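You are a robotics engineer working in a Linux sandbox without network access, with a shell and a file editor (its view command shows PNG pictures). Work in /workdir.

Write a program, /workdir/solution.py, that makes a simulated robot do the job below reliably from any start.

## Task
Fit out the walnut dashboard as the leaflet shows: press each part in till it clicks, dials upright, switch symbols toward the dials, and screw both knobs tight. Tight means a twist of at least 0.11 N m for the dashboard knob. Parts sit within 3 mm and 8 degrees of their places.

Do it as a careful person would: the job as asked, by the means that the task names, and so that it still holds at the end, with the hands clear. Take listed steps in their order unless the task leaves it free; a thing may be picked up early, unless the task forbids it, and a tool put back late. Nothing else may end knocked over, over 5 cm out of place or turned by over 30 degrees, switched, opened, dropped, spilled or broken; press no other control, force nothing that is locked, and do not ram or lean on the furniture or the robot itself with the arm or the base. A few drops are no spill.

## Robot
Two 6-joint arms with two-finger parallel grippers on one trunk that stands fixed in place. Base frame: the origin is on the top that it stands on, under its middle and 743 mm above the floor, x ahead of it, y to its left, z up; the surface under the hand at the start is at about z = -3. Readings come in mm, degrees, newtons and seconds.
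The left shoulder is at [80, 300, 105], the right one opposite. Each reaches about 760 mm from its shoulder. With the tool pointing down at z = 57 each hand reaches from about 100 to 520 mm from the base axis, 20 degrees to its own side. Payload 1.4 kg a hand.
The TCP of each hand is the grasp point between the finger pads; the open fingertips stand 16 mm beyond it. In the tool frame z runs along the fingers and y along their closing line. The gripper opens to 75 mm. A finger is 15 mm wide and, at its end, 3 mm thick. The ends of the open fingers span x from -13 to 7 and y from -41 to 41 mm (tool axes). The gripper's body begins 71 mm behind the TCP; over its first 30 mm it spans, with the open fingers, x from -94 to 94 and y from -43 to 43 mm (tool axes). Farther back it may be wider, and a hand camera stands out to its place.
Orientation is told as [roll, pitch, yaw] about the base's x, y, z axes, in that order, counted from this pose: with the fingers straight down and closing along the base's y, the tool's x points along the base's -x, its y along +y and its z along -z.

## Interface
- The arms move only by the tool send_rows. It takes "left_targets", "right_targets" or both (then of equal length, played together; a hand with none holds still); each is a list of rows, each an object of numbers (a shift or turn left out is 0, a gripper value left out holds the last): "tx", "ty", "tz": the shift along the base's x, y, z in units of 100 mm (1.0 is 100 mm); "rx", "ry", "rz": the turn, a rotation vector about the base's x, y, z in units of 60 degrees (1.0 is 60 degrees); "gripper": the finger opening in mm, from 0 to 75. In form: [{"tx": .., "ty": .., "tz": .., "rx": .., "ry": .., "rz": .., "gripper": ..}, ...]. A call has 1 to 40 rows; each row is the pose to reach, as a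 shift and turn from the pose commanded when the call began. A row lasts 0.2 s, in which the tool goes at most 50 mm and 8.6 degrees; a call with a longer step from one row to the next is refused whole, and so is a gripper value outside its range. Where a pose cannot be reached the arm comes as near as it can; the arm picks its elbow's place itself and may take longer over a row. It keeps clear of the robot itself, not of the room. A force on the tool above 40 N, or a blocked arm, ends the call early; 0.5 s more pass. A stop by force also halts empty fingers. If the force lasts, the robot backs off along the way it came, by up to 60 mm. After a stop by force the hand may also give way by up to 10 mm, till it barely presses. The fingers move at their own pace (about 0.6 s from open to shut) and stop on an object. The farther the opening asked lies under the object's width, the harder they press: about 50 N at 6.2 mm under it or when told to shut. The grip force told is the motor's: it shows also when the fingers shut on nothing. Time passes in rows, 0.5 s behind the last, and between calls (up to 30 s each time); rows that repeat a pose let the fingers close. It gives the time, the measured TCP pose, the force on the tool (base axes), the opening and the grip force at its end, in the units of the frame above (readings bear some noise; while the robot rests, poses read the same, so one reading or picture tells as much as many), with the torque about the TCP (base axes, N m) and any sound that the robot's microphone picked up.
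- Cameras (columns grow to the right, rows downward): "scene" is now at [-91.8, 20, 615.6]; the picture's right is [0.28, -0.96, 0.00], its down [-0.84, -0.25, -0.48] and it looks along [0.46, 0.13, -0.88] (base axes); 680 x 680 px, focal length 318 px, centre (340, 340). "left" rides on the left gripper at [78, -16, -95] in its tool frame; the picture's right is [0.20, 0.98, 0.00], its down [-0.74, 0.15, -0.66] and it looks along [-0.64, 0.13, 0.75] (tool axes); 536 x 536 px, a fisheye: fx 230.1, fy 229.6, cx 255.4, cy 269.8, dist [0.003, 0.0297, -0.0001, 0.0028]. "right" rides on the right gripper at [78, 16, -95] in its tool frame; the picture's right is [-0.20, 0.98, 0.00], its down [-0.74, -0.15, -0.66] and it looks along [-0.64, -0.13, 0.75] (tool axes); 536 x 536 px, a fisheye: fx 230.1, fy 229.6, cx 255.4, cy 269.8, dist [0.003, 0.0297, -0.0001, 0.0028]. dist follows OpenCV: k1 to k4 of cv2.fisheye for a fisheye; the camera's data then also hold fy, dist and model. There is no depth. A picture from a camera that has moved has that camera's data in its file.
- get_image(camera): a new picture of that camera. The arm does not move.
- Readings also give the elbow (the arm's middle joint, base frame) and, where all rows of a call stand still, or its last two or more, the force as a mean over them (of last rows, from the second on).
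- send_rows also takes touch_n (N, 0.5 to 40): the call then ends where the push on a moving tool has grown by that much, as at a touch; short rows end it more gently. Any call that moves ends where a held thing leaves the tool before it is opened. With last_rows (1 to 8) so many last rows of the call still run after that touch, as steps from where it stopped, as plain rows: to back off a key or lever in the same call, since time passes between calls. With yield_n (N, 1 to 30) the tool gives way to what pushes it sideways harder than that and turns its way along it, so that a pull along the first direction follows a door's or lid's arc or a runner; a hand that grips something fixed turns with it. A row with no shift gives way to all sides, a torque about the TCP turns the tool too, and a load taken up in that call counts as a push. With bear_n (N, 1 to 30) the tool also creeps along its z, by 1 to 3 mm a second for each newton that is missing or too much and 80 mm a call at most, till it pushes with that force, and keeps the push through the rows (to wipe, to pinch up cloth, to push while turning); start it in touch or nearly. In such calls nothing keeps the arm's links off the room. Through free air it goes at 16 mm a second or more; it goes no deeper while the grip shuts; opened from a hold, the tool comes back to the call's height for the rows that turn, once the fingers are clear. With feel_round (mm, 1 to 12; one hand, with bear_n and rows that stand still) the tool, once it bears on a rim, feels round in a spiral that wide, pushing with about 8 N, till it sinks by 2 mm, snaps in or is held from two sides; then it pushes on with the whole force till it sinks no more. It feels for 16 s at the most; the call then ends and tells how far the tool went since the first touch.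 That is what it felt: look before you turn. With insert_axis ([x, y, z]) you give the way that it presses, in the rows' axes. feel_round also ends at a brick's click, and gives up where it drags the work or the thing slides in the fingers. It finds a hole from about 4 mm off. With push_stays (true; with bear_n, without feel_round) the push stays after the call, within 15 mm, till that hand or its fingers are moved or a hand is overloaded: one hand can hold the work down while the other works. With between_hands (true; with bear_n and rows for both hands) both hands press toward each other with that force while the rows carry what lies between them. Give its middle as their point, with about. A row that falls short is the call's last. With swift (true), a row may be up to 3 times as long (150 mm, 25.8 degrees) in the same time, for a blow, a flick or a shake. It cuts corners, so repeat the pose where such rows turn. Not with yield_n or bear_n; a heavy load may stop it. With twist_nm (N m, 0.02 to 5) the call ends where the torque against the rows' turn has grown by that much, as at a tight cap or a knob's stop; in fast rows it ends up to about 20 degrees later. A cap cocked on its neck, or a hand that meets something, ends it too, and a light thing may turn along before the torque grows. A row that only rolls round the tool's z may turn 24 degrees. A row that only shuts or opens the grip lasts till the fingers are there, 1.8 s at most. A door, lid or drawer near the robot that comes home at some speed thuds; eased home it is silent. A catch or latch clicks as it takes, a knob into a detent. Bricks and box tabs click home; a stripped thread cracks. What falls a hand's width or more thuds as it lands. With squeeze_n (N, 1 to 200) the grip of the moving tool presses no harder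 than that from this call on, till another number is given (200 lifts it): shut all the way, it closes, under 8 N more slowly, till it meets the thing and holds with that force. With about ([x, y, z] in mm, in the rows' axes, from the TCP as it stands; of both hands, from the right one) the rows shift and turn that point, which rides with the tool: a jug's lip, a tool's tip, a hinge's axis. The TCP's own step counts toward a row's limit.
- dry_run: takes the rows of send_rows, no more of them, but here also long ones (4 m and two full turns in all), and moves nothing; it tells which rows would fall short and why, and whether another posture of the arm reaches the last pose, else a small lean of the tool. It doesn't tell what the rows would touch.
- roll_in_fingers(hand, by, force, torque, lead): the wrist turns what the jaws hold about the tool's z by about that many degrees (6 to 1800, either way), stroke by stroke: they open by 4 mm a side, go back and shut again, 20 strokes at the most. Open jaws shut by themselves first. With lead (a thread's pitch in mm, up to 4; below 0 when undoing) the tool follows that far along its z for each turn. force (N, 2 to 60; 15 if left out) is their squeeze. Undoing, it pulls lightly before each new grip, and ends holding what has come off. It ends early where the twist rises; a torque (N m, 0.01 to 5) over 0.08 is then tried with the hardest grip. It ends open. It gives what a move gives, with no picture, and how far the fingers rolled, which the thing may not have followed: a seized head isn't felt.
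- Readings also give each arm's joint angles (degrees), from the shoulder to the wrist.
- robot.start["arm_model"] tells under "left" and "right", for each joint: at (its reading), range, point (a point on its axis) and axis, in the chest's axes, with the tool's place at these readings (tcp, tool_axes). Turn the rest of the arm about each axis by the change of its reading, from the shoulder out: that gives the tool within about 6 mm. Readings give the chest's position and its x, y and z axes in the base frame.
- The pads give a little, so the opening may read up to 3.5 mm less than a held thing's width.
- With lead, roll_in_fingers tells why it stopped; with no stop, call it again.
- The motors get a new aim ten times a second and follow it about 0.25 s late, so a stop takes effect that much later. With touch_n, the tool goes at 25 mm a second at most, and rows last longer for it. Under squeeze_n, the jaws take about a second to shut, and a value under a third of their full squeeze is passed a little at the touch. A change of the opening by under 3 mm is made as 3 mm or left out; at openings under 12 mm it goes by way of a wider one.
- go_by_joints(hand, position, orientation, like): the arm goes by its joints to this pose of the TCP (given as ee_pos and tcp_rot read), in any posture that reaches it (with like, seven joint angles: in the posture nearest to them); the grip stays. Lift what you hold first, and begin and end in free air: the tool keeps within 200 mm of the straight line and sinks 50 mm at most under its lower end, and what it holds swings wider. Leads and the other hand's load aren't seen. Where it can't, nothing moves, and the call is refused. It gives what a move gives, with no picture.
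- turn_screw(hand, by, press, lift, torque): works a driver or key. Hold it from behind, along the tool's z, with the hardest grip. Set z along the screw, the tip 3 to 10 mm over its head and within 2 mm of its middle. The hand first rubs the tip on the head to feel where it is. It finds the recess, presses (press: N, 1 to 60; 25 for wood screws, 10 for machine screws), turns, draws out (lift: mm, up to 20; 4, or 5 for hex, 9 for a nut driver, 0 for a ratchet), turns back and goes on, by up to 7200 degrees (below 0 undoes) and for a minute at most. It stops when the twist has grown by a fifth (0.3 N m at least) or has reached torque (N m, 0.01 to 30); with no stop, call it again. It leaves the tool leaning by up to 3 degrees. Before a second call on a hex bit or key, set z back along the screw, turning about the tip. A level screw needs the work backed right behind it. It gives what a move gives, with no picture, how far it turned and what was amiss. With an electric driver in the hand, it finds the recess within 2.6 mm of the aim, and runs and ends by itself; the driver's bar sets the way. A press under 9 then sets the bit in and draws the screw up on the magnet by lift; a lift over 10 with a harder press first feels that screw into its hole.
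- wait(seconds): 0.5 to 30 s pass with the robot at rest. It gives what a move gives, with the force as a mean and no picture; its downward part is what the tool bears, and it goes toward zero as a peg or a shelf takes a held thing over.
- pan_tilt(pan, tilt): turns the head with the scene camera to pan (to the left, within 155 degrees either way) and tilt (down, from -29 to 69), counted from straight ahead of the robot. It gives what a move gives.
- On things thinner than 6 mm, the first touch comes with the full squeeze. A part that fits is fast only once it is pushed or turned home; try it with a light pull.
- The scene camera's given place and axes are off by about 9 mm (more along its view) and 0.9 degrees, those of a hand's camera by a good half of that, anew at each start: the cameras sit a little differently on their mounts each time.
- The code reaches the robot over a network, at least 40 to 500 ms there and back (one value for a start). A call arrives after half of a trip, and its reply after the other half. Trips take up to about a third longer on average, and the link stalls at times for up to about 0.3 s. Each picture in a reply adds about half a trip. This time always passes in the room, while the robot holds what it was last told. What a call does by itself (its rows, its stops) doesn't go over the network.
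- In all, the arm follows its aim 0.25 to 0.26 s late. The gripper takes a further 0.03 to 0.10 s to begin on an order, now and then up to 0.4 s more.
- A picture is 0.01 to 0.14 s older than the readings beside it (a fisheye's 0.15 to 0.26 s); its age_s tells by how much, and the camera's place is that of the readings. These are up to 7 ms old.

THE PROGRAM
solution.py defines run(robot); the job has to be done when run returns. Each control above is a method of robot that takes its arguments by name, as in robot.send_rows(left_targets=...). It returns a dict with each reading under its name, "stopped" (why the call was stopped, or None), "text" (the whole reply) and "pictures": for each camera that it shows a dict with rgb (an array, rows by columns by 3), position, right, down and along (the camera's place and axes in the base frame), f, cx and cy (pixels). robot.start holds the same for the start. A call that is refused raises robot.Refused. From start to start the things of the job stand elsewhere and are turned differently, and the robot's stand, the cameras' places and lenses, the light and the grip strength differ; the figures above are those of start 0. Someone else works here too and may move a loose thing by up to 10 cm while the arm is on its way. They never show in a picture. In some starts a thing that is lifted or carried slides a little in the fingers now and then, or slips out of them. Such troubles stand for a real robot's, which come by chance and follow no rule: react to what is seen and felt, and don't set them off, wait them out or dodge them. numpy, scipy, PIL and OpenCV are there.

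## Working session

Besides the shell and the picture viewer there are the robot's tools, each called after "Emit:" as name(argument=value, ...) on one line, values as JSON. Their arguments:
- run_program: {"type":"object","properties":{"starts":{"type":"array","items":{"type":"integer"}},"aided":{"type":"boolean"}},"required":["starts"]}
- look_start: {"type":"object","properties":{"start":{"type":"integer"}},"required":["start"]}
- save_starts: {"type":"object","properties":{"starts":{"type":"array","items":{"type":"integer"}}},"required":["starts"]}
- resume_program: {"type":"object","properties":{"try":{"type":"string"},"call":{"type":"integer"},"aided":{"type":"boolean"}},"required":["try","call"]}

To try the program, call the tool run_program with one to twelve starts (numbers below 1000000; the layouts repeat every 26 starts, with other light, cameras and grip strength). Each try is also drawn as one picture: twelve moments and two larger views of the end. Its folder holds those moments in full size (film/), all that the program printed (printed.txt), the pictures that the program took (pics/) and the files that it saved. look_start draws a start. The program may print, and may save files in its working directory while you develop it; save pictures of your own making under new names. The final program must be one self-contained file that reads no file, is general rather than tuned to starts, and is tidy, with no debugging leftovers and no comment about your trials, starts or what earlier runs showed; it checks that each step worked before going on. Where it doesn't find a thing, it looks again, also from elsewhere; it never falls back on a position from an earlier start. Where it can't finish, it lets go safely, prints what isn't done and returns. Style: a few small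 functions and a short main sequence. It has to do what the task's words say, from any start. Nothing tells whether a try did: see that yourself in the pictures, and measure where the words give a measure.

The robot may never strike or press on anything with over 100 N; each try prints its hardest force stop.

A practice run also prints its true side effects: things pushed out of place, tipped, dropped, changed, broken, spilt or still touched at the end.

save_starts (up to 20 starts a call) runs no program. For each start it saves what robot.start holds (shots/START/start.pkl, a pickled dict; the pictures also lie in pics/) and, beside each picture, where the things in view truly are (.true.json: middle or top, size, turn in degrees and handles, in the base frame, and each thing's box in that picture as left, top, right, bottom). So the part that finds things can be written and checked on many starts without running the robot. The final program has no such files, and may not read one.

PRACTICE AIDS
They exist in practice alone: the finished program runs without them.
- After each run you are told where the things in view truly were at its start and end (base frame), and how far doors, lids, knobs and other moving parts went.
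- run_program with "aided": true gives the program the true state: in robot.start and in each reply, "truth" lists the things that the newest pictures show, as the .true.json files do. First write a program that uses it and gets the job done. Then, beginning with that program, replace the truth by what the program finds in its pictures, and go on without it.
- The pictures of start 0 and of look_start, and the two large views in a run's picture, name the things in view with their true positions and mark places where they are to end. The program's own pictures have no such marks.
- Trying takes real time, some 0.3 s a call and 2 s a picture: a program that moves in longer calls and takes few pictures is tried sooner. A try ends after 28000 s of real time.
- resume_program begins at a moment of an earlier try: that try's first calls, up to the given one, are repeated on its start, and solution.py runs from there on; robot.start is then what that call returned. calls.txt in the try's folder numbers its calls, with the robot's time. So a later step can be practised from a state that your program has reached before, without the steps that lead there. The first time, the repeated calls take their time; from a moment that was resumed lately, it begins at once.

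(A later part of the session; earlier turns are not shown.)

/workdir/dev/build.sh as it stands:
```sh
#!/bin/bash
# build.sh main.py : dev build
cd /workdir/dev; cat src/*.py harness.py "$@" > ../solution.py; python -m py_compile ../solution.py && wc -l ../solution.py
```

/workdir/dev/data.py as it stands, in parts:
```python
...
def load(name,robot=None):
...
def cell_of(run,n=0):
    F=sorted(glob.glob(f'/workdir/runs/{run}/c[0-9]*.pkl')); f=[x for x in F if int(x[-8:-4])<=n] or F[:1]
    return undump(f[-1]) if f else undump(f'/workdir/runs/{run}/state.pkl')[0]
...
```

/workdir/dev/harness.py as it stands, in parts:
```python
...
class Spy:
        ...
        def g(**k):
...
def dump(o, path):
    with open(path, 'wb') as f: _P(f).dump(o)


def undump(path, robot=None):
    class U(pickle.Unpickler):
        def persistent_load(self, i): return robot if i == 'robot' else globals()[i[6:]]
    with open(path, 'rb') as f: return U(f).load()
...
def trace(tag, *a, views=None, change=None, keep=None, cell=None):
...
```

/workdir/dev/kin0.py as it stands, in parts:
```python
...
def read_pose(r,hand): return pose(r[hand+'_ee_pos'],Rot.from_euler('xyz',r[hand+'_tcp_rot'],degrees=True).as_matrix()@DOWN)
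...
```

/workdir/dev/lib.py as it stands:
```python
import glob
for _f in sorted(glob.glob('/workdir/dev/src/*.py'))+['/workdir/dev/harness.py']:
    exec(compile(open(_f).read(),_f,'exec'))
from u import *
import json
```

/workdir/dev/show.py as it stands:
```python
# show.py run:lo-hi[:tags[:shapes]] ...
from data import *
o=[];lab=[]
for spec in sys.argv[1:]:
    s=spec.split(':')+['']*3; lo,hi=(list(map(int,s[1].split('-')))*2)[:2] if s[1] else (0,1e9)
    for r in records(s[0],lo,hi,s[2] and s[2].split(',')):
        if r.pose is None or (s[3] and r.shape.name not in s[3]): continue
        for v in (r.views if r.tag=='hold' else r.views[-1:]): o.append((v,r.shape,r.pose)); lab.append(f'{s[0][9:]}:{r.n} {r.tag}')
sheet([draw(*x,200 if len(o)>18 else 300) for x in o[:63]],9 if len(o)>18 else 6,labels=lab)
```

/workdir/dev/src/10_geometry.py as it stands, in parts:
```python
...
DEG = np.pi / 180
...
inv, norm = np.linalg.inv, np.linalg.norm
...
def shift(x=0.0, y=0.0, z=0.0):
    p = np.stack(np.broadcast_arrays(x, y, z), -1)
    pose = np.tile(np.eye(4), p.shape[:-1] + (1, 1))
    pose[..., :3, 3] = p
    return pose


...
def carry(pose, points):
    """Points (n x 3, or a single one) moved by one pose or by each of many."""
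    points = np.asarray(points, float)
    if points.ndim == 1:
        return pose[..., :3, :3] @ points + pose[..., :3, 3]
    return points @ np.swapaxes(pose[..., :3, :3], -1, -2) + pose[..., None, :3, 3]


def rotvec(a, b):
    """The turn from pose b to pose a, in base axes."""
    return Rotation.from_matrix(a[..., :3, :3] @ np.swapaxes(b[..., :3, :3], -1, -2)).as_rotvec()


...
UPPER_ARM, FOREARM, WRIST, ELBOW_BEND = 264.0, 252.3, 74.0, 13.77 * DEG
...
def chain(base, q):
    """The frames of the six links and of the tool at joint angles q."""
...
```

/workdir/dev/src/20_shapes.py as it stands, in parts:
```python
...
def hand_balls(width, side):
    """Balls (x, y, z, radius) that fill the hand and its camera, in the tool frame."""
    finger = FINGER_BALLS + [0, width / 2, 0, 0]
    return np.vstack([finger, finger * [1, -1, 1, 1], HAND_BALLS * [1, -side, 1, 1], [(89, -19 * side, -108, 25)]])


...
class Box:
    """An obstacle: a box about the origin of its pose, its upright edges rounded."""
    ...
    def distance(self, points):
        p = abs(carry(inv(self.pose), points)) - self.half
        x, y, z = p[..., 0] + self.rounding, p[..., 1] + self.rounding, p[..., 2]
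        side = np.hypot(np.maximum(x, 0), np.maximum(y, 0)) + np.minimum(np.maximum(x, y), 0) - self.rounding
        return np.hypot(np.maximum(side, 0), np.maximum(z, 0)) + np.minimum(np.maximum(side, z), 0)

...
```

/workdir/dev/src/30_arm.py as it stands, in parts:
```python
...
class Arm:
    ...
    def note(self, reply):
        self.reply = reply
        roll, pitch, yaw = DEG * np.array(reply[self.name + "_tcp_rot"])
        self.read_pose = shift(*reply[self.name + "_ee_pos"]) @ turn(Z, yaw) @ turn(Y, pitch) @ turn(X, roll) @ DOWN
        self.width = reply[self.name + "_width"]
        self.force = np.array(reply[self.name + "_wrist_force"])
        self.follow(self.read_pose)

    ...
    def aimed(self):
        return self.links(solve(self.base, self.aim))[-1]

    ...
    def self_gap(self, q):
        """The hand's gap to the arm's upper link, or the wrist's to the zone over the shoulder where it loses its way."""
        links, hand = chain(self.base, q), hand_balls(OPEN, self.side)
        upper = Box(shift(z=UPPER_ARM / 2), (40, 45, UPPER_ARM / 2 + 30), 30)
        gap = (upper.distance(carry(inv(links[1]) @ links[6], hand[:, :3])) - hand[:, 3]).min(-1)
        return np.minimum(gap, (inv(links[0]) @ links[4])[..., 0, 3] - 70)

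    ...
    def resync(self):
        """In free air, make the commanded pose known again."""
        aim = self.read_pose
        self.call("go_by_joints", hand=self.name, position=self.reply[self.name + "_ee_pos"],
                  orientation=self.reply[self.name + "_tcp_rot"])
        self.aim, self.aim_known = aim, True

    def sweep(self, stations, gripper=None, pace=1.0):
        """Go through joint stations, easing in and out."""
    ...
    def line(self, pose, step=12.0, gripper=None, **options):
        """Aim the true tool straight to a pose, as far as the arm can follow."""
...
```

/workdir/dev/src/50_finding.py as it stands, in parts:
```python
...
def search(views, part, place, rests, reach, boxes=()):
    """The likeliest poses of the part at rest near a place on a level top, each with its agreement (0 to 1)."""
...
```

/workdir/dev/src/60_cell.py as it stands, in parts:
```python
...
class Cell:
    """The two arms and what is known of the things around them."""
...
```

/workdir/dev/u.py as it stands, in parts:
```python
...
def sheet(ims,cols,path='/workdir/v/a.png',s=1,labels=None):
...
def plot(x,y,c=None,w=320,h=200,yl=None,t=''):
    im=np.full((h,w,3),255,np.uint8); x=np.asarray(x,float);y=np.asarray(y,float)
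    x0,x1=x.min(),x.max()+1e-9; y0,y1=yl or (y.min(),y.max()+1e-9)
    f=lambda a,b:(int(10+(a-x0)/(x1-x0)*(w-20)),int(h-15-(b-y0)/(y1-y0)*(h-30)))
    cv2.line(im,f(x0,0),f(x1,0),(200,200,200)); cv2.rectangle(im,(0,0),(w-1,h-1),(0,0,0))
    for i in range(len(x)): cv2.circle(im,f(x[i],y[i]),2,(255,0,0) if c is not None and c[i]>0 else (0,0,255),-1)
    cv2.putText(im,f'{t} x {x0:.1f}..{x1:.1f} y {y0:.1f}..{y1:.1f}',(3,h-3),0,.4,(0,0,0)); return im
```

View /workdir/runs/014_start15/film.png

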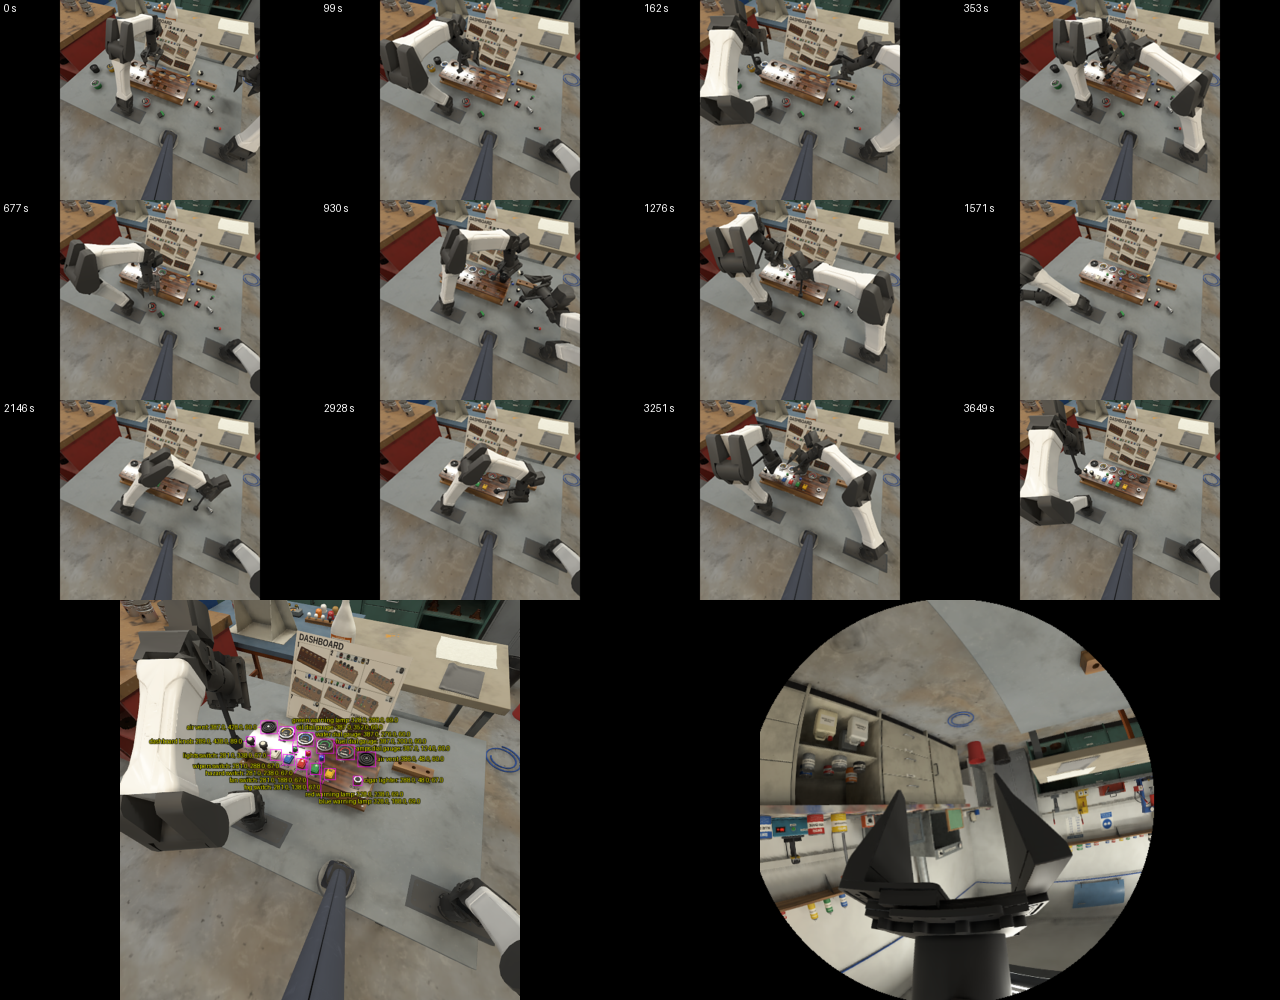

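```bash
cd /workdir/dev; cat > summ.py <<'E'
import sys,re,glob,collections,numpy as np
np.set_printoptions(suppress=True,precision=1,linewidth=200)
num=lambda s:[float(x) for x in re.findall(r'-?\d+\.?\d*',s)]
for d in sorted(sum((glob.glob(f'/workdir/runs/{a}*') for a in sys.argv[1:]),[]),key=lambda d:(d[:18],int(d.split('start')[1]))):
    try: L=[l.rstrip().split(' ',2)+[''] for l in open(d+'/trace.txt')]
    except OSError: continue
    by=collections.defaultdict(list)
    for l in L: by[l[1]].append((int(l[0]),l[2]))
    pk=[(n,s.split()[1],int(num(s)[0])) for n,s in by['peck']]; many=[f'{n}:{s}{a+1}' for (n,s,a),nx in zip(pk,pk[1:]+[(0,0,0)]) if a>0 and nx[2]==0]
    pf=[num(s)[-1] for n,s in by['press']] or [0]
    print(d[14:],'calls',L[-1][0],'plans',len(by['plan']),'pinch',[n for n,s in by['pinch']],'pecks',*many,f'press {min(pf):.0f}-{max(pf):.0f}','surv',[(n,s) if s!='[]' else n for n,s in by['survey']])
    odd=[]
    for n,s in by['SETBACK']: odd.append(f'{n} !{s}')
    for n,s in by['before']:
        v=num(s)
        if v[0]<.3 or np.linalg.norm(v[5:8])>6: odd.append(f'{n} before {s.split()[1]} {v[0]} d{np.linalg.norm(v[5:8]):.0f}')
    for n,s in by['grip']:
        v=num(s)
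        if np.linalg.norm(v[:3])>2.5: odd.append(f'{n} grip {v[:3]}')
    for n,s in by['hold']:
        v=num(s)
        if v[0]<.3 or np.linalg.norm(v[5:8])>4 or np.linalg.norm(v[8:11])>12: odd.append(f'{n} hold {s.split()[1]} {v[0]} d{np.linalg.norm(v[5:8]):.0f} a{np.linalg.norm(v[8:11]):.0f}')
    for n,s in by['!']:
        if 'snap' not in s: odd.append(f'{n} '+re.sub(r'.*\(row \d+: ','',s)[:70])
    for n,s in by['tighten']: odd.append(f'{n} T{s}')
    odd.sort(key=lambda s:int(s.split()[0])); print('   ','; '.join(odd)[:1300])
E
python summ.py 014; cat > t17.py <<'E'
from data import *
cell,log=undump('/workdir/runs/014_start14/state.pkl'); a=cell.arms[0]; a.held=None
for n,name,k,r in log[379:387]:
    if name=='send_rows':
        a.note(r); q=a.q; L=chain(a.base,q); H=hand_balls(73,1); P=carry(L[6],H[:,:3]); d=Box(a.base @ shift(z=-30), (62, 62, 75), 55).distance(P)-H[:,3]
        print(n,q/DEG,a.self_gap(q),d.min(),H[d.argmin()],a.read_pose[:3,3])
E
python t17.py
```

```text
014_start14 calls 1702 plans 35 pinch [] pecks 533:lamp2 press 10-21 surv [91, 1261]
    383 the arm would meet the robot's body; short by 4.0 mm and 0.0 degrees); 385 the arm would meet the robot's body; short by 8.0 mm and 0.0 degrees); 386 grip [-0.2, -3.8, -29.5]; 388 !black vent the fingers missed it; 395 the arm would meet the robot's body; short by 9.0 mm and 0.0 degrees); 397 the arm would meet the robot's body; short by 8.0 mm and 0.0 degrees); 398 grip [0.2, -4.7, -29.3]; 400 !black vent the fingers missed it; 407 the arm would meet the robot's body; short by 9.0 mm and 0.0 degrees); 409 the arm would meet the robot's body; short by 7.0 mm and 0.0 degrees); 410 grip [0.3, -4.3, -29.6]; 412 !black vent the fingers missed it; 419 the arm would meet the robot's body; short by 8.0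 mm and 0.0 degrees); 421 the arm would meet the robot's body; short by 7.0 mm and 0.0 degrees); 422 grip [-0.0, -5.9, -27.8]; 424 !black vent the fingers missed it; 431 the arm would meet the robot's body; short by 9.0 mm and 0.0 degrees); 433 the arm would meet the robot's body; short by 8.0 mm and 0.0 degrees); 434 grip [0.3, -5.6, -29.6]; 436 !black vent the fingers missed it; 443 the arm would meet the robot's body; short by 6.0 mm and 0.0 degrees); 445 the arm would meet the robot's body; short by 7.0 mm and 0.0 degrees); 446 grip [-0.6, -5.5, -27.2]; 448 !black vent the fingers 
014_start15 calls 1817 plans 29 pinch [588] pecks 1612:knob7 press 11-19 surv [101, 297]
    275 !red dial it is not where it was seen; 368 grip [0.6, 1.3, 3.8]; 676 before switch 0.91 d7; 680 before switch 0.63 d7; 1311 grip [-0.3, -0.1, -2.5]; 1464 T[0. 3.1 3.1 3.1 3.2 3.1 2.4 3.1 3.8 3.1 3.9 4.3]; 1801 send_rows stopped in row 32 (left hand): the held thing left the tool;; 1817 T[0. 2.5 2.9 3.5 4.2]
380 [ 70.62  -7.52 127.11  74.69   5.33 -17.11] 22.884617049055592 40.93224763173653 [  89.  -19. -108.   25.] [129.2 412.1  77.3]
381 [ 70.98  -7.24 127.26  74.92   4.88 -17.67] 23.066463294721146 40.88262036563208 [  89.  -19. -108.   25.] [127.1 411.2  76.6]
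383 [ 70.98  -7.11 128.02  74.37   4.81 -17.75] 21.903837525064574 38.11195588063115 [  89.  -19. -108.   25.] [126.4 409.5  73.5]
385 [ 70.98  -6.99 128.01  74.33   4.92 -17.69] 21.95511279738446 38.16965624804471 [  89.  -19. -108.   25.] [126.8 409.5  73.3]
386 [ 71.01  -6.77 127.99  74.34   4.6  -17.78] 21.887665282278647 37.87186035042112 [  89.  -19. -108.   25.] [125.8 409.8  72.8]
387 [ 71.01  -6.76 127.98  74.34   4.6  -17.81] 21.963641668294244 37.92101541827637 [  89.  -19. -108.   25.] [125.9 409.8  72.8]
```

```bash
cd /workdir/dev; sed -n '/^15[0-9][0-9] \|^16[01][0-9] /p' ../runs/014_start15/trace.txt | grep -E "peck|dipped|plan|watch" | cut -c1-150; grep -E "^(179[0-9]|18[0-9][0-9]) " ../runs/014_start15/trace.txt | cut -c1-330; grep -h -A2 "peck black knob" ../runs/014_start14/trace.txt | grep -E "peck"; grep -h dipped ../runs/014_start14/trace.txt | tail -2
cat > m8.py <<'E'
def run(robot):
    cell = Cell(robot); rng = np.random.default_rng(0); out = []
    for arm in cell.arms:
        arm.resync(); arm.line(shift(z=60) @ arm.aimed()); arm.sweep([arm.rest])
    for arm in cell.arms:
        q = rng.uniform([-1.4, -1, 1.6, -0.5, -1.0, -2.0], [1.4, 0.8, 2.8, 1.5, 1.0, 2.0], (200000, 6)); T = chain(arm.base, q)[-1]; L = chain(arm.base, q)
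        ok = (T[:, 2, 2] < -0.3) & (abs(T[:, 2, 1]) < 0.45) & (T[:, 2, 3] > 10) & (T[:, 2, 3] < 170) & ((inv(L[0]) @ L[4])[:, 0, 3] > 100)
        q = q[ok]; g = arm.self_gap(q); q = q[(g > 0) & (g < 30)][:450]
        for q0 in q:
            Q = q0 + np.linspace(-16, 8, 33)[:, None] * DEG * np.eye(6)[2]
            Q = np.vstack([np.linspace(arm.rest, Q[0], 5)[1:4], Q]); P = chain(arm.base, Q)[-1]
            steps = np.c_[(P - arm.aim)[:, :3, 3] / 100, rotvec(P, arm.aim) / (60 * DEG)]
            try: r = robot.dry_run(**{arm.name + '_targets': [dict(zip(("tx", "ty", "tz", "rx", "ry", "rz"), s)) for s in steps.tolist()]})
            except robot.Refused as e: r = dict(text='REF ' + str(e))
            out.append((arm.name, Q, r['text']))
    print(out[0][2][:700]); dump(out, 'dry.pkl')
E
./build.sh m8.py
```

```text
1504 peck black knob 0 [-0.1 -0.3 -0.2] -2.58 [0.8 0.4 2.2]
1517 peck black knob 1 [0.1 -0. -0.1] -2.89 [2.2 0.2 2. ]
1535 peck black knob 2 [0.2 0.1 0.1] -2.85 [0.9 -0.8 2.5]
1556 peck black knob 3 [0.6 0.5 0.6] -3.38 [2.2 -0.1 2.4]
1570 peck black knob 4 [-0. -0.2 0.2] -3.47 [0.9 0.4 3.2]
1590 peck black knob 5 [-0.8 -0.4 0.2] -2.74 [2.7 0.8 1.6]
1612 peck black knob 6 [0.1 0.4 -0.4] -7.36 [-0.9 -0.5 7.5]
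1614 dipped 1.36 -2.23 -7.70
1790 stroke 2250 150 0.08 26.70 [1.1 0.7 18.3]
1801 ! send_rows stopped in row 32 (left hand): the held thing left the tool; the commanded pose is now the measured one stopped in row 32 (left hand): the held thing left the tool; the commanded pose is now the measured one
1801 stroke 2400 150 0.02 0.00 [17.4 -14.9 18.4]
1812 stroke 2550 150 0.20 27.00 [-0.5 1.4 17.7]
1817 tighten [0. 2.5 2.9 3.5 4.2]
1323 peck black knob 0 [-0.3 0.8 0.1] -6.71 [0.4 0.5 6.4]
1546 peck black knob 0 [0.4 0.3 0. ] -6.78 [0.2 0.4 6.5]
1325 dipped 0.81 -1.01 -6.37
1548 dipped 0.83 -1.17 -6.60
1530 ../solution.py
```

Emit:
run_program(starts=[14], aided=true)

```text
start 14: the program ran to its end; ended at 76 s after 906 calls; force stops 0; side effects: none; picture: runs/015_start14/film.png
truly, at the start (base frame, mm): oil dial gauge middle [293.0, 457.0, 14.0], turned 28.0 degrees; water dial gauge middle [165.0, 243.0, 14.0], turned 174.0 degrees; fuel dial gauge middle [504.0, 545.0, 14.0], turned -111.0 degrees; amps dial gauge middle [400.0, 562.0, 14.0], turned -120.0 degrees; air vent middle [129.0, 403.0, 14.0], turned -164.0 degrees; air vent middle [475.0, 244.0, 14.0], turned -128.0 degrees; lights switch middle [94.0, 19.0, 3.0], turned -103.0 degrees; wipers switch middle [630.0, -195.0, 3.0], turned -114.0 degrees; fan switch middle [299.0, -362.0, 3.0], turned -129.0 degrees; fog switch middle [441.0, -15.0, 3.0], turned -13.0 degrees; green warning lamp middle [372.0, -327.0, 1.0], turned -12.0 degrees; dashboard knob middle [201.0, -356.0, 5.0], turned 21.0 degrees; dashboard knob middle [326.0, -222.0, 5.0], turned 143.0 degrees; drilled block middle [437.0, -212.0, 5.0], turned -93.0 degrees; dashboard leaflet middle [628.0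, 134.0, 124.0], turned -93.0 degrees
truly, at the end (base frame, mm): oil dial gauge middle [293.0, 457.0, 14.0], turned 28.0 degrees; water dial gauge middle [165.0, 243.0, 14.0], turned 174.0 degrees; fuel dial gauge middle [504.0, 545.0, 14.0], turned -111.0 degrees; amps dial gauge middle [400.0, 562.0, 14.0], turned -120.0 degrees; air vent middle [129.0, 403.0, 14.0], turned -164.0 degrees; air vent middle [475.0, 244.0, 14.0], turned -128.0 degrees; lights switch middle [94.0, 19.0, 3.0], turned -103.0 degrees; wipers switch middle [630.0, -195.0, 3.0], turned -114.0 degrees; fan switch middle [299.0, -362.0, 3.0], turned -129.0 degrees; fog switch middle [441.0, -15.0, 3.0], turned -13.0 degrees; green warning lamp middle [372.0, -327.0, 1.0], turned -12.0 degrees; red warning lamp middle [508.0, -223.0, 1.0], turned 167.0 degrees; dashboard knob middle [326.0, -222.0, 5.0], turned 143.0 degrees; drilled block middle [437.0, -212.0, 5.0], turned -93.0 degrees
left hand would fall short: row 32, 33, 34, 35, 36 (row 32: the arm would meet the robot's body; short by 3.0 mm and 1.0 degrees; no clear posture reaches the last pose from here; it does with the tool turned by [6.0, 7.0, 12.0] degrees about the base axes)
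```

```bash
cd /workdir/dev; cat > t18.py <<'E'
from data import *
import re,collections
D=undump('/workdir/runs/015_start14/dry.pkl'); cell=cell_of('014_start14'); A={a.name:a for a in cell.arms}
print(collections.Counter(re.sub(r'.*\(row \d+: ([^;]*);.*',r'\1',t)[:70] for _,_,t in D))
B=[];F=[]
for n,Q,t in D:
    m=re.search(r"\(row (\d+): the arm would meet",t)
    if m and int(m[1])>4: B.append((n=='left',*(Q[int(m[1])-1]+Q[int(m[1])-2])/2))
    elif 'fall short' not in t: F.append((n=='left',*Q[-1]))
B=np.array(B);F=np.array(F); np.savez('keep.npz',B=B,F=F); o=[]
for name,s in(('left',1),('right',0)):
    a=A[name]; q=B[B[:,0]==s,1:]; f=F[F[:,0]==s,1:]; g=a.self_gap(np.vstack([q,f])); c=np.r_[np.ones(len(q)),np.zeros(len(f))]; print(len(q),len(f),np.percentile(g[:len(q)],[0,5,50,95,100]))
    o+=[plot(np.vstack([q,f])[:,j]/DEG,g,c,400,300,t=f'{name} q{j+1}') for j in (1,3,4,5)]
sheet(o,4)
E
python t18.py
```

```text
Counter({"the arm would meet the robot's body": 628, 'every row is in reach': 256, 'joint 6 at its end (1 is at the shoulder)': 12, 'joint 4, 6 at its end (1 is at the shoulder)': 2, 'joint 4 at its end (1 is at the shoulder)': 2})
317 122 [-20.95 -13.48   2.06  35.4   70.  ]
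307 134 [-18.32 -13.16   2.65  31.4   65.42]
```

View /workdir/v/a.png

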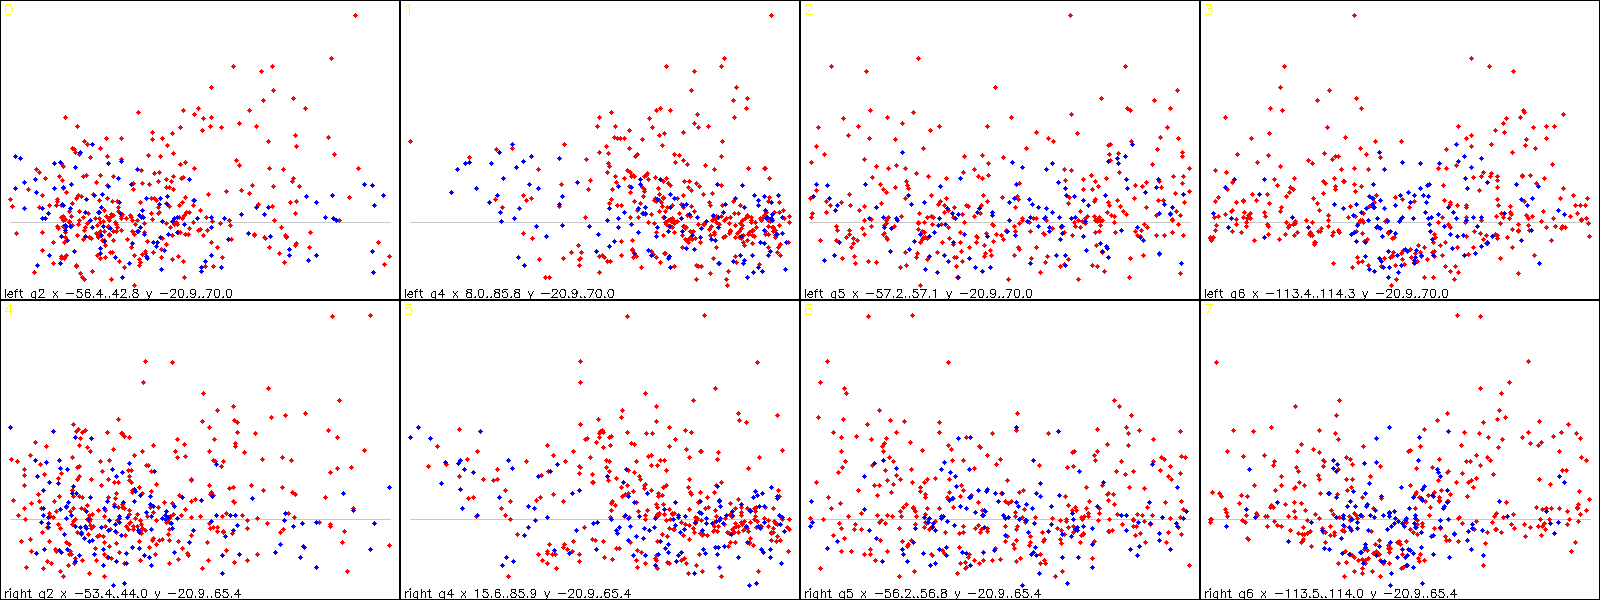

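```bash
cd /workdir/dev; cat > t19.py <<'E'
from data import *
cell=cell_of('014_start14'); Z_=np.load('keep.npz'); B,F=Z_['B'],Z_['F']; Q=np.vstack([B,F,[[1,*DEG*np.array([70.98,-7.11,128.02,74.37,4.81,-17.75])]]]); isb=np.r_[np.ones(len(B)),np.zeros(len(F)),1]>0
L=chain(np.eye(4),Q[:,1:]); H=np.array([hand_balls(75,2*s-1) for s in Q[:,0]]); R=H[...,3]
P=np.einsum('nij,nkj->nki',L[6][:,:3,:3],H[...,:3])+L[6][:,None,:3,3]
loc=lambda k:np.einsum('nji,nkj->nki',L[k][:,:3,:3],P-L[k][:,None,:3,3])
du=Box(shift(z=UPPER_ARM / 2), (40, 45, UPPER_ARM / 2 + 30), 30).distance(loc(1))-R; db=Box(shift(z=-30), (62, 62, 75), 55).distance(P)-R
print(du[-1].min(),du[-1].argmin(),db[-1].min(),db[-1].argmin())
o=[plot(db.min(1),du.min(1),isb,500,400,t='base vs upper'),plot(db[:,:-3].min(1),du[:,:-3].min(1),isb,500,400,t='no camera')]
g=np.minimum(du,db); k=g.argmin(1); o+=[plot(k+np.random.rand(len(k))*.5,g.min(1),isb,500,400,t='ball')]
g=g.min(1); cam=k==k.max()
C=loc(1)[:,-1]
o+=[plot(C[cam,2],g[cam],isb[cam],500,400,t='camera z along upper'),plot(C[cam,1],g[cam],isb[cam],500,400,t='camera y'),plot(Q[:,1]/DEG,g,isb,500,400,t='q1')]
sheet(o,3)
E
python t19.py
```

```text
21.90898255687101 45 38.1189741056632 45
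```

View /workdir/v/a.png

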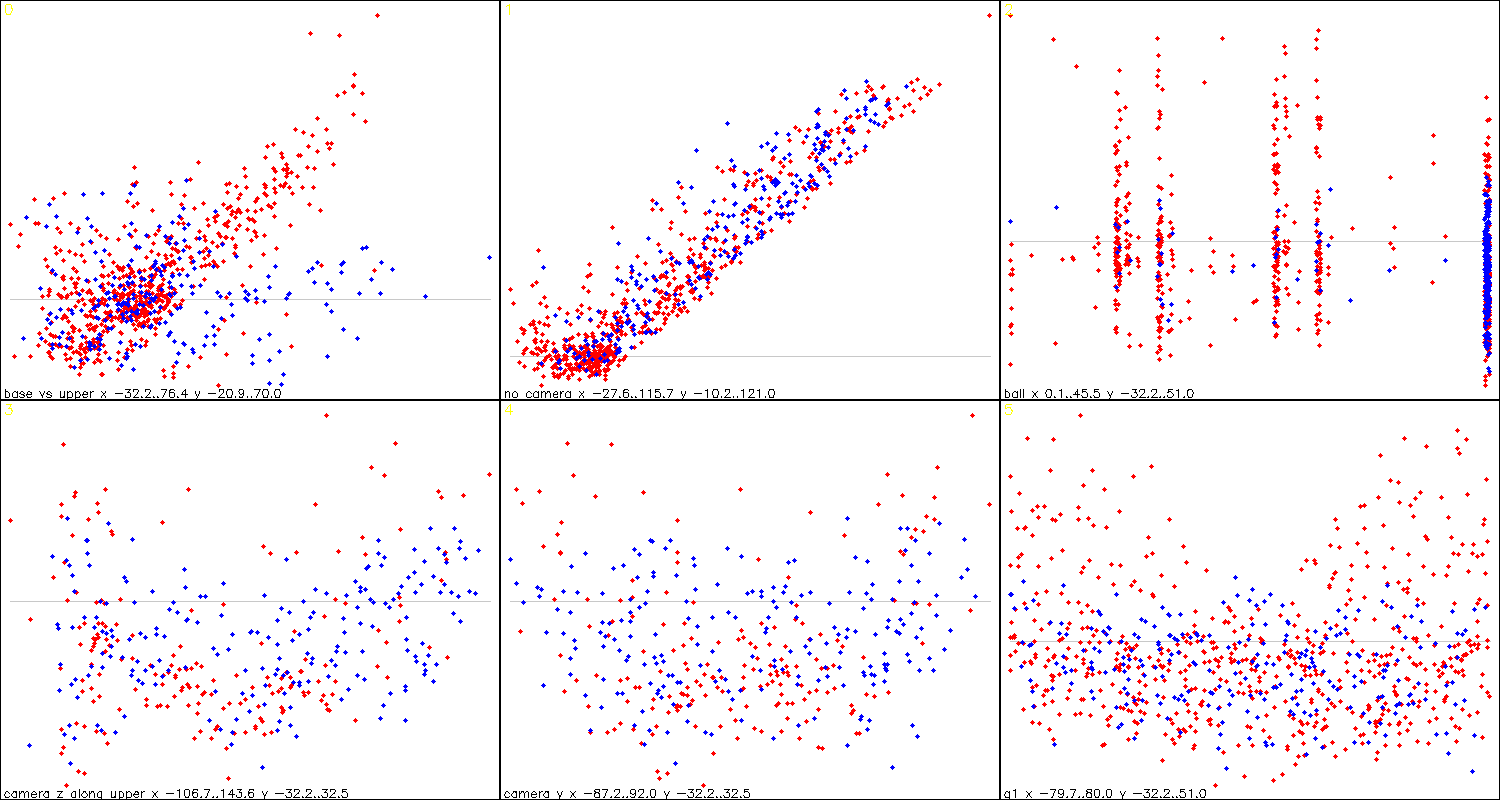

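```bash
cd /workdir/dev; cat >> t19.py <<'E'
U=loc(1); U0=loc(0)
def parts(x):
    r=R.copy(); r[:,-1]=x[11]
    return np.array([(Box(shift(x[0],0,x[1]-50),(x[2],x[3],50)).distance(P)-x[4]-r).min(1),(Box(shift(z=UPPER_ARM / 2), (x[5], x[6], UPPER_ARM / 2 + x[7]), 25).distance(U)-r).min(1),(Box(shift(z=-30),(x[8],x[9],x[10]),30).distance(U0)-r).min(1)])
def res(x):
    g=parts(x).min(0); return np.where(isb,g,np.minimum(g,0))
x=optimize.least_squares(res,[0,-30,30,90,25,35,40,30,45,45,60,20],loss='soft_l1',f_scale=2).x; print(x,cell.arms[0].base[:3,3]); g=parts(x); k=g.argmin(0); g=g.min(0)
for i in range(3): print(i,(isb&(k==i)).sum(),np.percentile(g[isb&(k==i)],[0,5,50,95,100]) if (isb&(k==i)).any() else '')
d=Box(shift(x[0],0,x[1]-50),(x[2],x[3],50)).distance(P)-R; j=d.argmin(1); C=P[np.arange(len(P)),j]; s=isb&(k==0); f=s&(R[0,j]<5)
sheet([plot(Q[:,1]/DEG,g,isb,500,400,t='q1'),plot(j[s]+np.random.rand(s.sum())*.5,g[s],None,500,400,t='ball'),plot(C[f,1],C[f,0],None,500,400,t='tips y x'),plot(C[f,1],C[f,2],None,500,400,t='tips y z'),plot(C[s,1],C[s,0],R[0,j][s]>20,500,400,t='y x'),plot(C[s,1],C[s,2],R[0,j][s]>20,500,400,t='y z')],3)
E
python t19.py
```

```text
21.90898255687101 45 38.1189741056632 45
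[ 104.41  475.03 -132.87 -292.03 -120.89   40.7    40.52   46.13   44.56   40.2    71.28   13.03] [ 60. 300. 105.]
0 0 
1 559 [-16.41  -9.91   0.39  31.72  54.76]
2 66 [-11.99 -10.71   0.01  27.71  65.97]Traceback (most recent call last):
  File "/workdir/dev/t19.py", line 23, in <module>
    sheet([plot(Q[:,1]/DEG,g,isb,500,400,t='q1'),plot(j[s]+np.random.rand(s.sum())*.5,g[s],None,500,400,t='ball'),plot(C[f,1],C[f,0],None,500,400,t='tips y x'),plot(C[f,1],C[f,2],None,500,400,t='tips y z'),plot(C[s,1],C[s,0],R[0,j][s]>20,500,400,t='y x'),plot(C[s,1],C[s,2],R[0,j][s]>20,500,400,t='y z')],3)
                                                 ~~~~^^^^^^^^^^^^^^^^^^^^^^^^^^^^^^^^^^^^^^^^^^^^^^^^^^^^^^^^^^^^
  File "/workdir/dev/u.py", line 17, in plot
    x0,x1=x.min(),x.max()+1e-9; y0,y1=yl or (y.min(),y.max()+1e-9)
          ~~~~~^^
    return umr_minimum(a, axis, None, out, keepdims, initial, where)
ValueError: zero-size array to reduction operation minimum which has no identity
```

View /workdir/v/a.png

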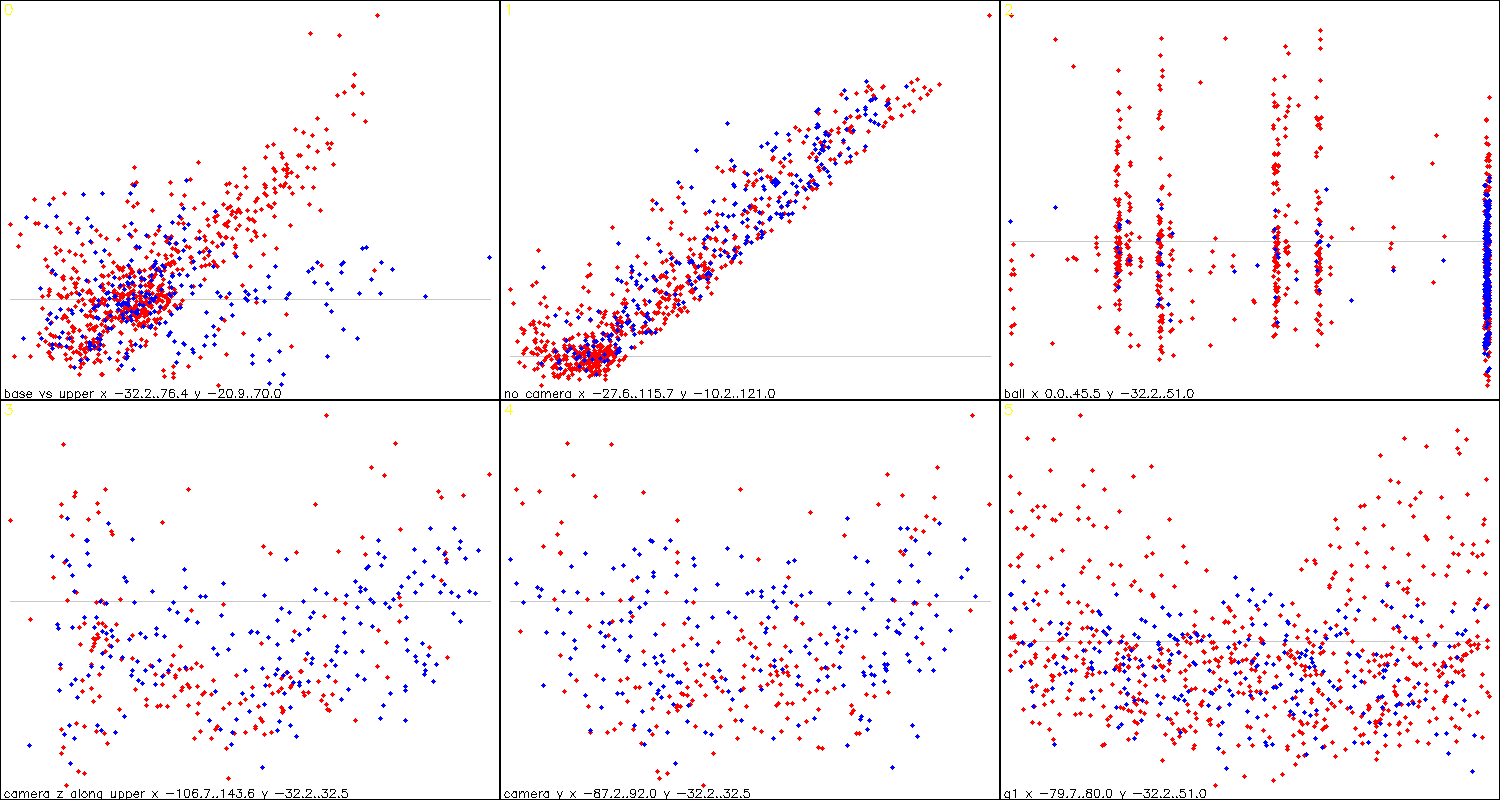

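```bash
cd /workdir/dev; sed -i "s/\[0,-30,30,90,25,35,40,30,45,45,60,20\],loss/[0,-55,35,100,8,33,35,20,35,35,50,15],bounds=([-20,-100,10,60,0,20,20,0,30,30,20,5],[20,0,70,130,40,50,55,50,70,70,90,30]),loss/" t19.py; python t19.py
```

```text
21.90898255687101 45 38.1189741056632 45
[ -1.23 -56.12  24.72  94.64  12.32  39.24  38.47  32.46  40.12  41.72  35.89  13.57] [ 60. 300. 105.]
0 283 [-28.68 -10.65   0.18   6.77  11.37]
1 314 [-8.77 -5.66  0.28  8.   51.87]
2 28 [-3.44 -3.2  -0.01  3.38  8.07]
```

View /workdir/v/a.png

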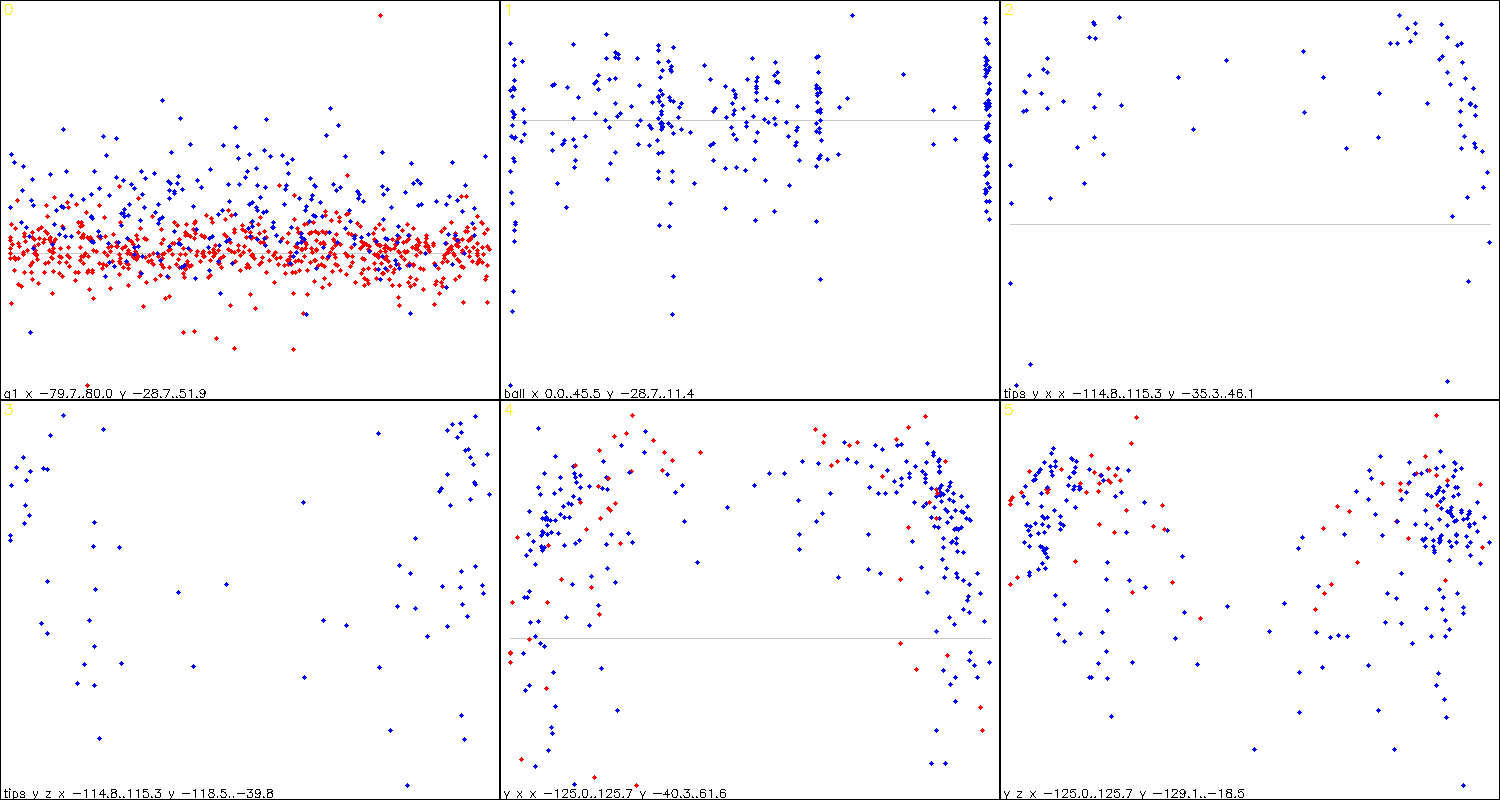

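```bash
cd /workdir/dev; cat >> t19.py <<'E'
def parts2(x):
    r=R.copy(); r[:,-1]=x[6]
    return np.array([(Box(shift(0,0,x[0]-50),(x[1],x[2],50),15).distance(P)-r).min(1),(Box(shift(z=UPPER_ARM / 2), (x[3], x[4], UPPER_ARM / 2 + x[5]), 30).distance(U)-r).min(1),(Box(shift(z=-30),(50,50,70),45).distance(P)-r).min(1)])
def res(x):
    g=parts2(x).min(0)[isb]; g=np.minimum(g,25); return np.where(g>0,12*g,g)
x=optimize.least_squares(res,[-38,44,112,46,46,38,15]).x; print(x,np.percentile(parts2(x).min(0)[isb],[0,5,50,95,99,100]))
for x in ([-36,44,114,48,48,38,18],[-36,44,114,48,48,38,21]): print(np.percentile(parts2(x).min(0)[isb],[0,5,50,95,99,100]),parts2(x)[:,-1])
E
python t19.py | tail -3; python show.py 014_start15:1470-1530:hold:knob 014_start15:1600-1620:hold:knob 014_start14:1300-1330:hold:knob; grep -E "^1(4[789]|5[012]|6[01])[0-9] (hold|regis|plan)" ../runs/014_start15/trace.txt | cut -c1-120
```

```text
[-44.09  43.13 112.7   45.1   47.12  46.77  13.28] [-35.68 -15.41  -7.6   -0.27   2.7   44.82]
[-36.88 -19.36 -10.36  -2.27   2.11  41.79] [-9.58 20.85 52.22]
[-36.88 -21.51 -10.88  -2.64   1.64  41.79] [-9.58 17.85 52.22]
1487 register left 5 [-0.1 -0.4 -0. 0.2 0.1 -0.3]
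1488 register right 8 [0.6 -0.7 0.3 -0. -0.2 -0.5]
1488 hold black knob 0.83 [294.6 382.6 110.5] tilt 3 moved [-1.2 0.1 0.9] [0. 3.2 -0. ]
1491 register left 5 [0.2 -0.6 -0.2 0.4 0.1 -0.5]
1492 register right 8 [0.6 -0.6 0.3 -0.1 -0.2 -0.4]
1492 hold black knob 0.90 [295.3 382.8 106.8] tilt 2 moved [-0.7 0.1 0.8] [0.1 -1.6 -0. ]
1506 register left 5 [0. -0.4 -0.2 0.1 0.1 -0.1]
1507 register right 7 [0.6 -0.7 0.6 0.2 -0.1 -0.4]
1507 hold black knob 0.87 [293.6 383.5 109.2] tilt 1 moved [-0.2 0.1 0.2] [0. 1.5 -0. ]
1509 register left 5 [-0.1 -0.2 -0. 0.3 0.1 -0. ]
1510 register right 8 [0.5 -0.6 0.3 -0.2 -0.1 -0.3]
1510 hold black knob 0.89 [294.6 382.8 109. ] tilt 0 moved [-0.3 0.1 0.4] [0. -1. -0.]
1519 register left 5 [-0.2 -0.1 -0.3 0.2 0.1 -0. ]
1520 register right 8 [0.5 -0.9 0.6 0.5 -0.1 -0.5]
1520 hold black knob 0.84 [294.5 382.8 108.7] tilt 0 moved [-0. 0. 0.1] [0. -0. -0.]
1522 register left 5 [-0.1 -0.1 -0.2 0.2 0.1 -0.1]
1523 register right 7 [0.5 -0.6 0.2 -0.3 -0.2 -0.4]
1523 hold black knob 0.86 [294.1 382.6 108.8] tilt 1 moved [0. 0. 0.] [0. 1.2 -0. ]
1613 register left 5 [0.2 0.2 -0.3 0.4 0.2 0.1]
1614 register right 8 [0.5 -0.7 0.4 0.1 -0.1 -0.5]
1614 hold black knob 0.90 [296.2 384.8 93.6] tilt 1 moved [-0.4 0. 0.3] [0.1 2.8 -0. ]
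```

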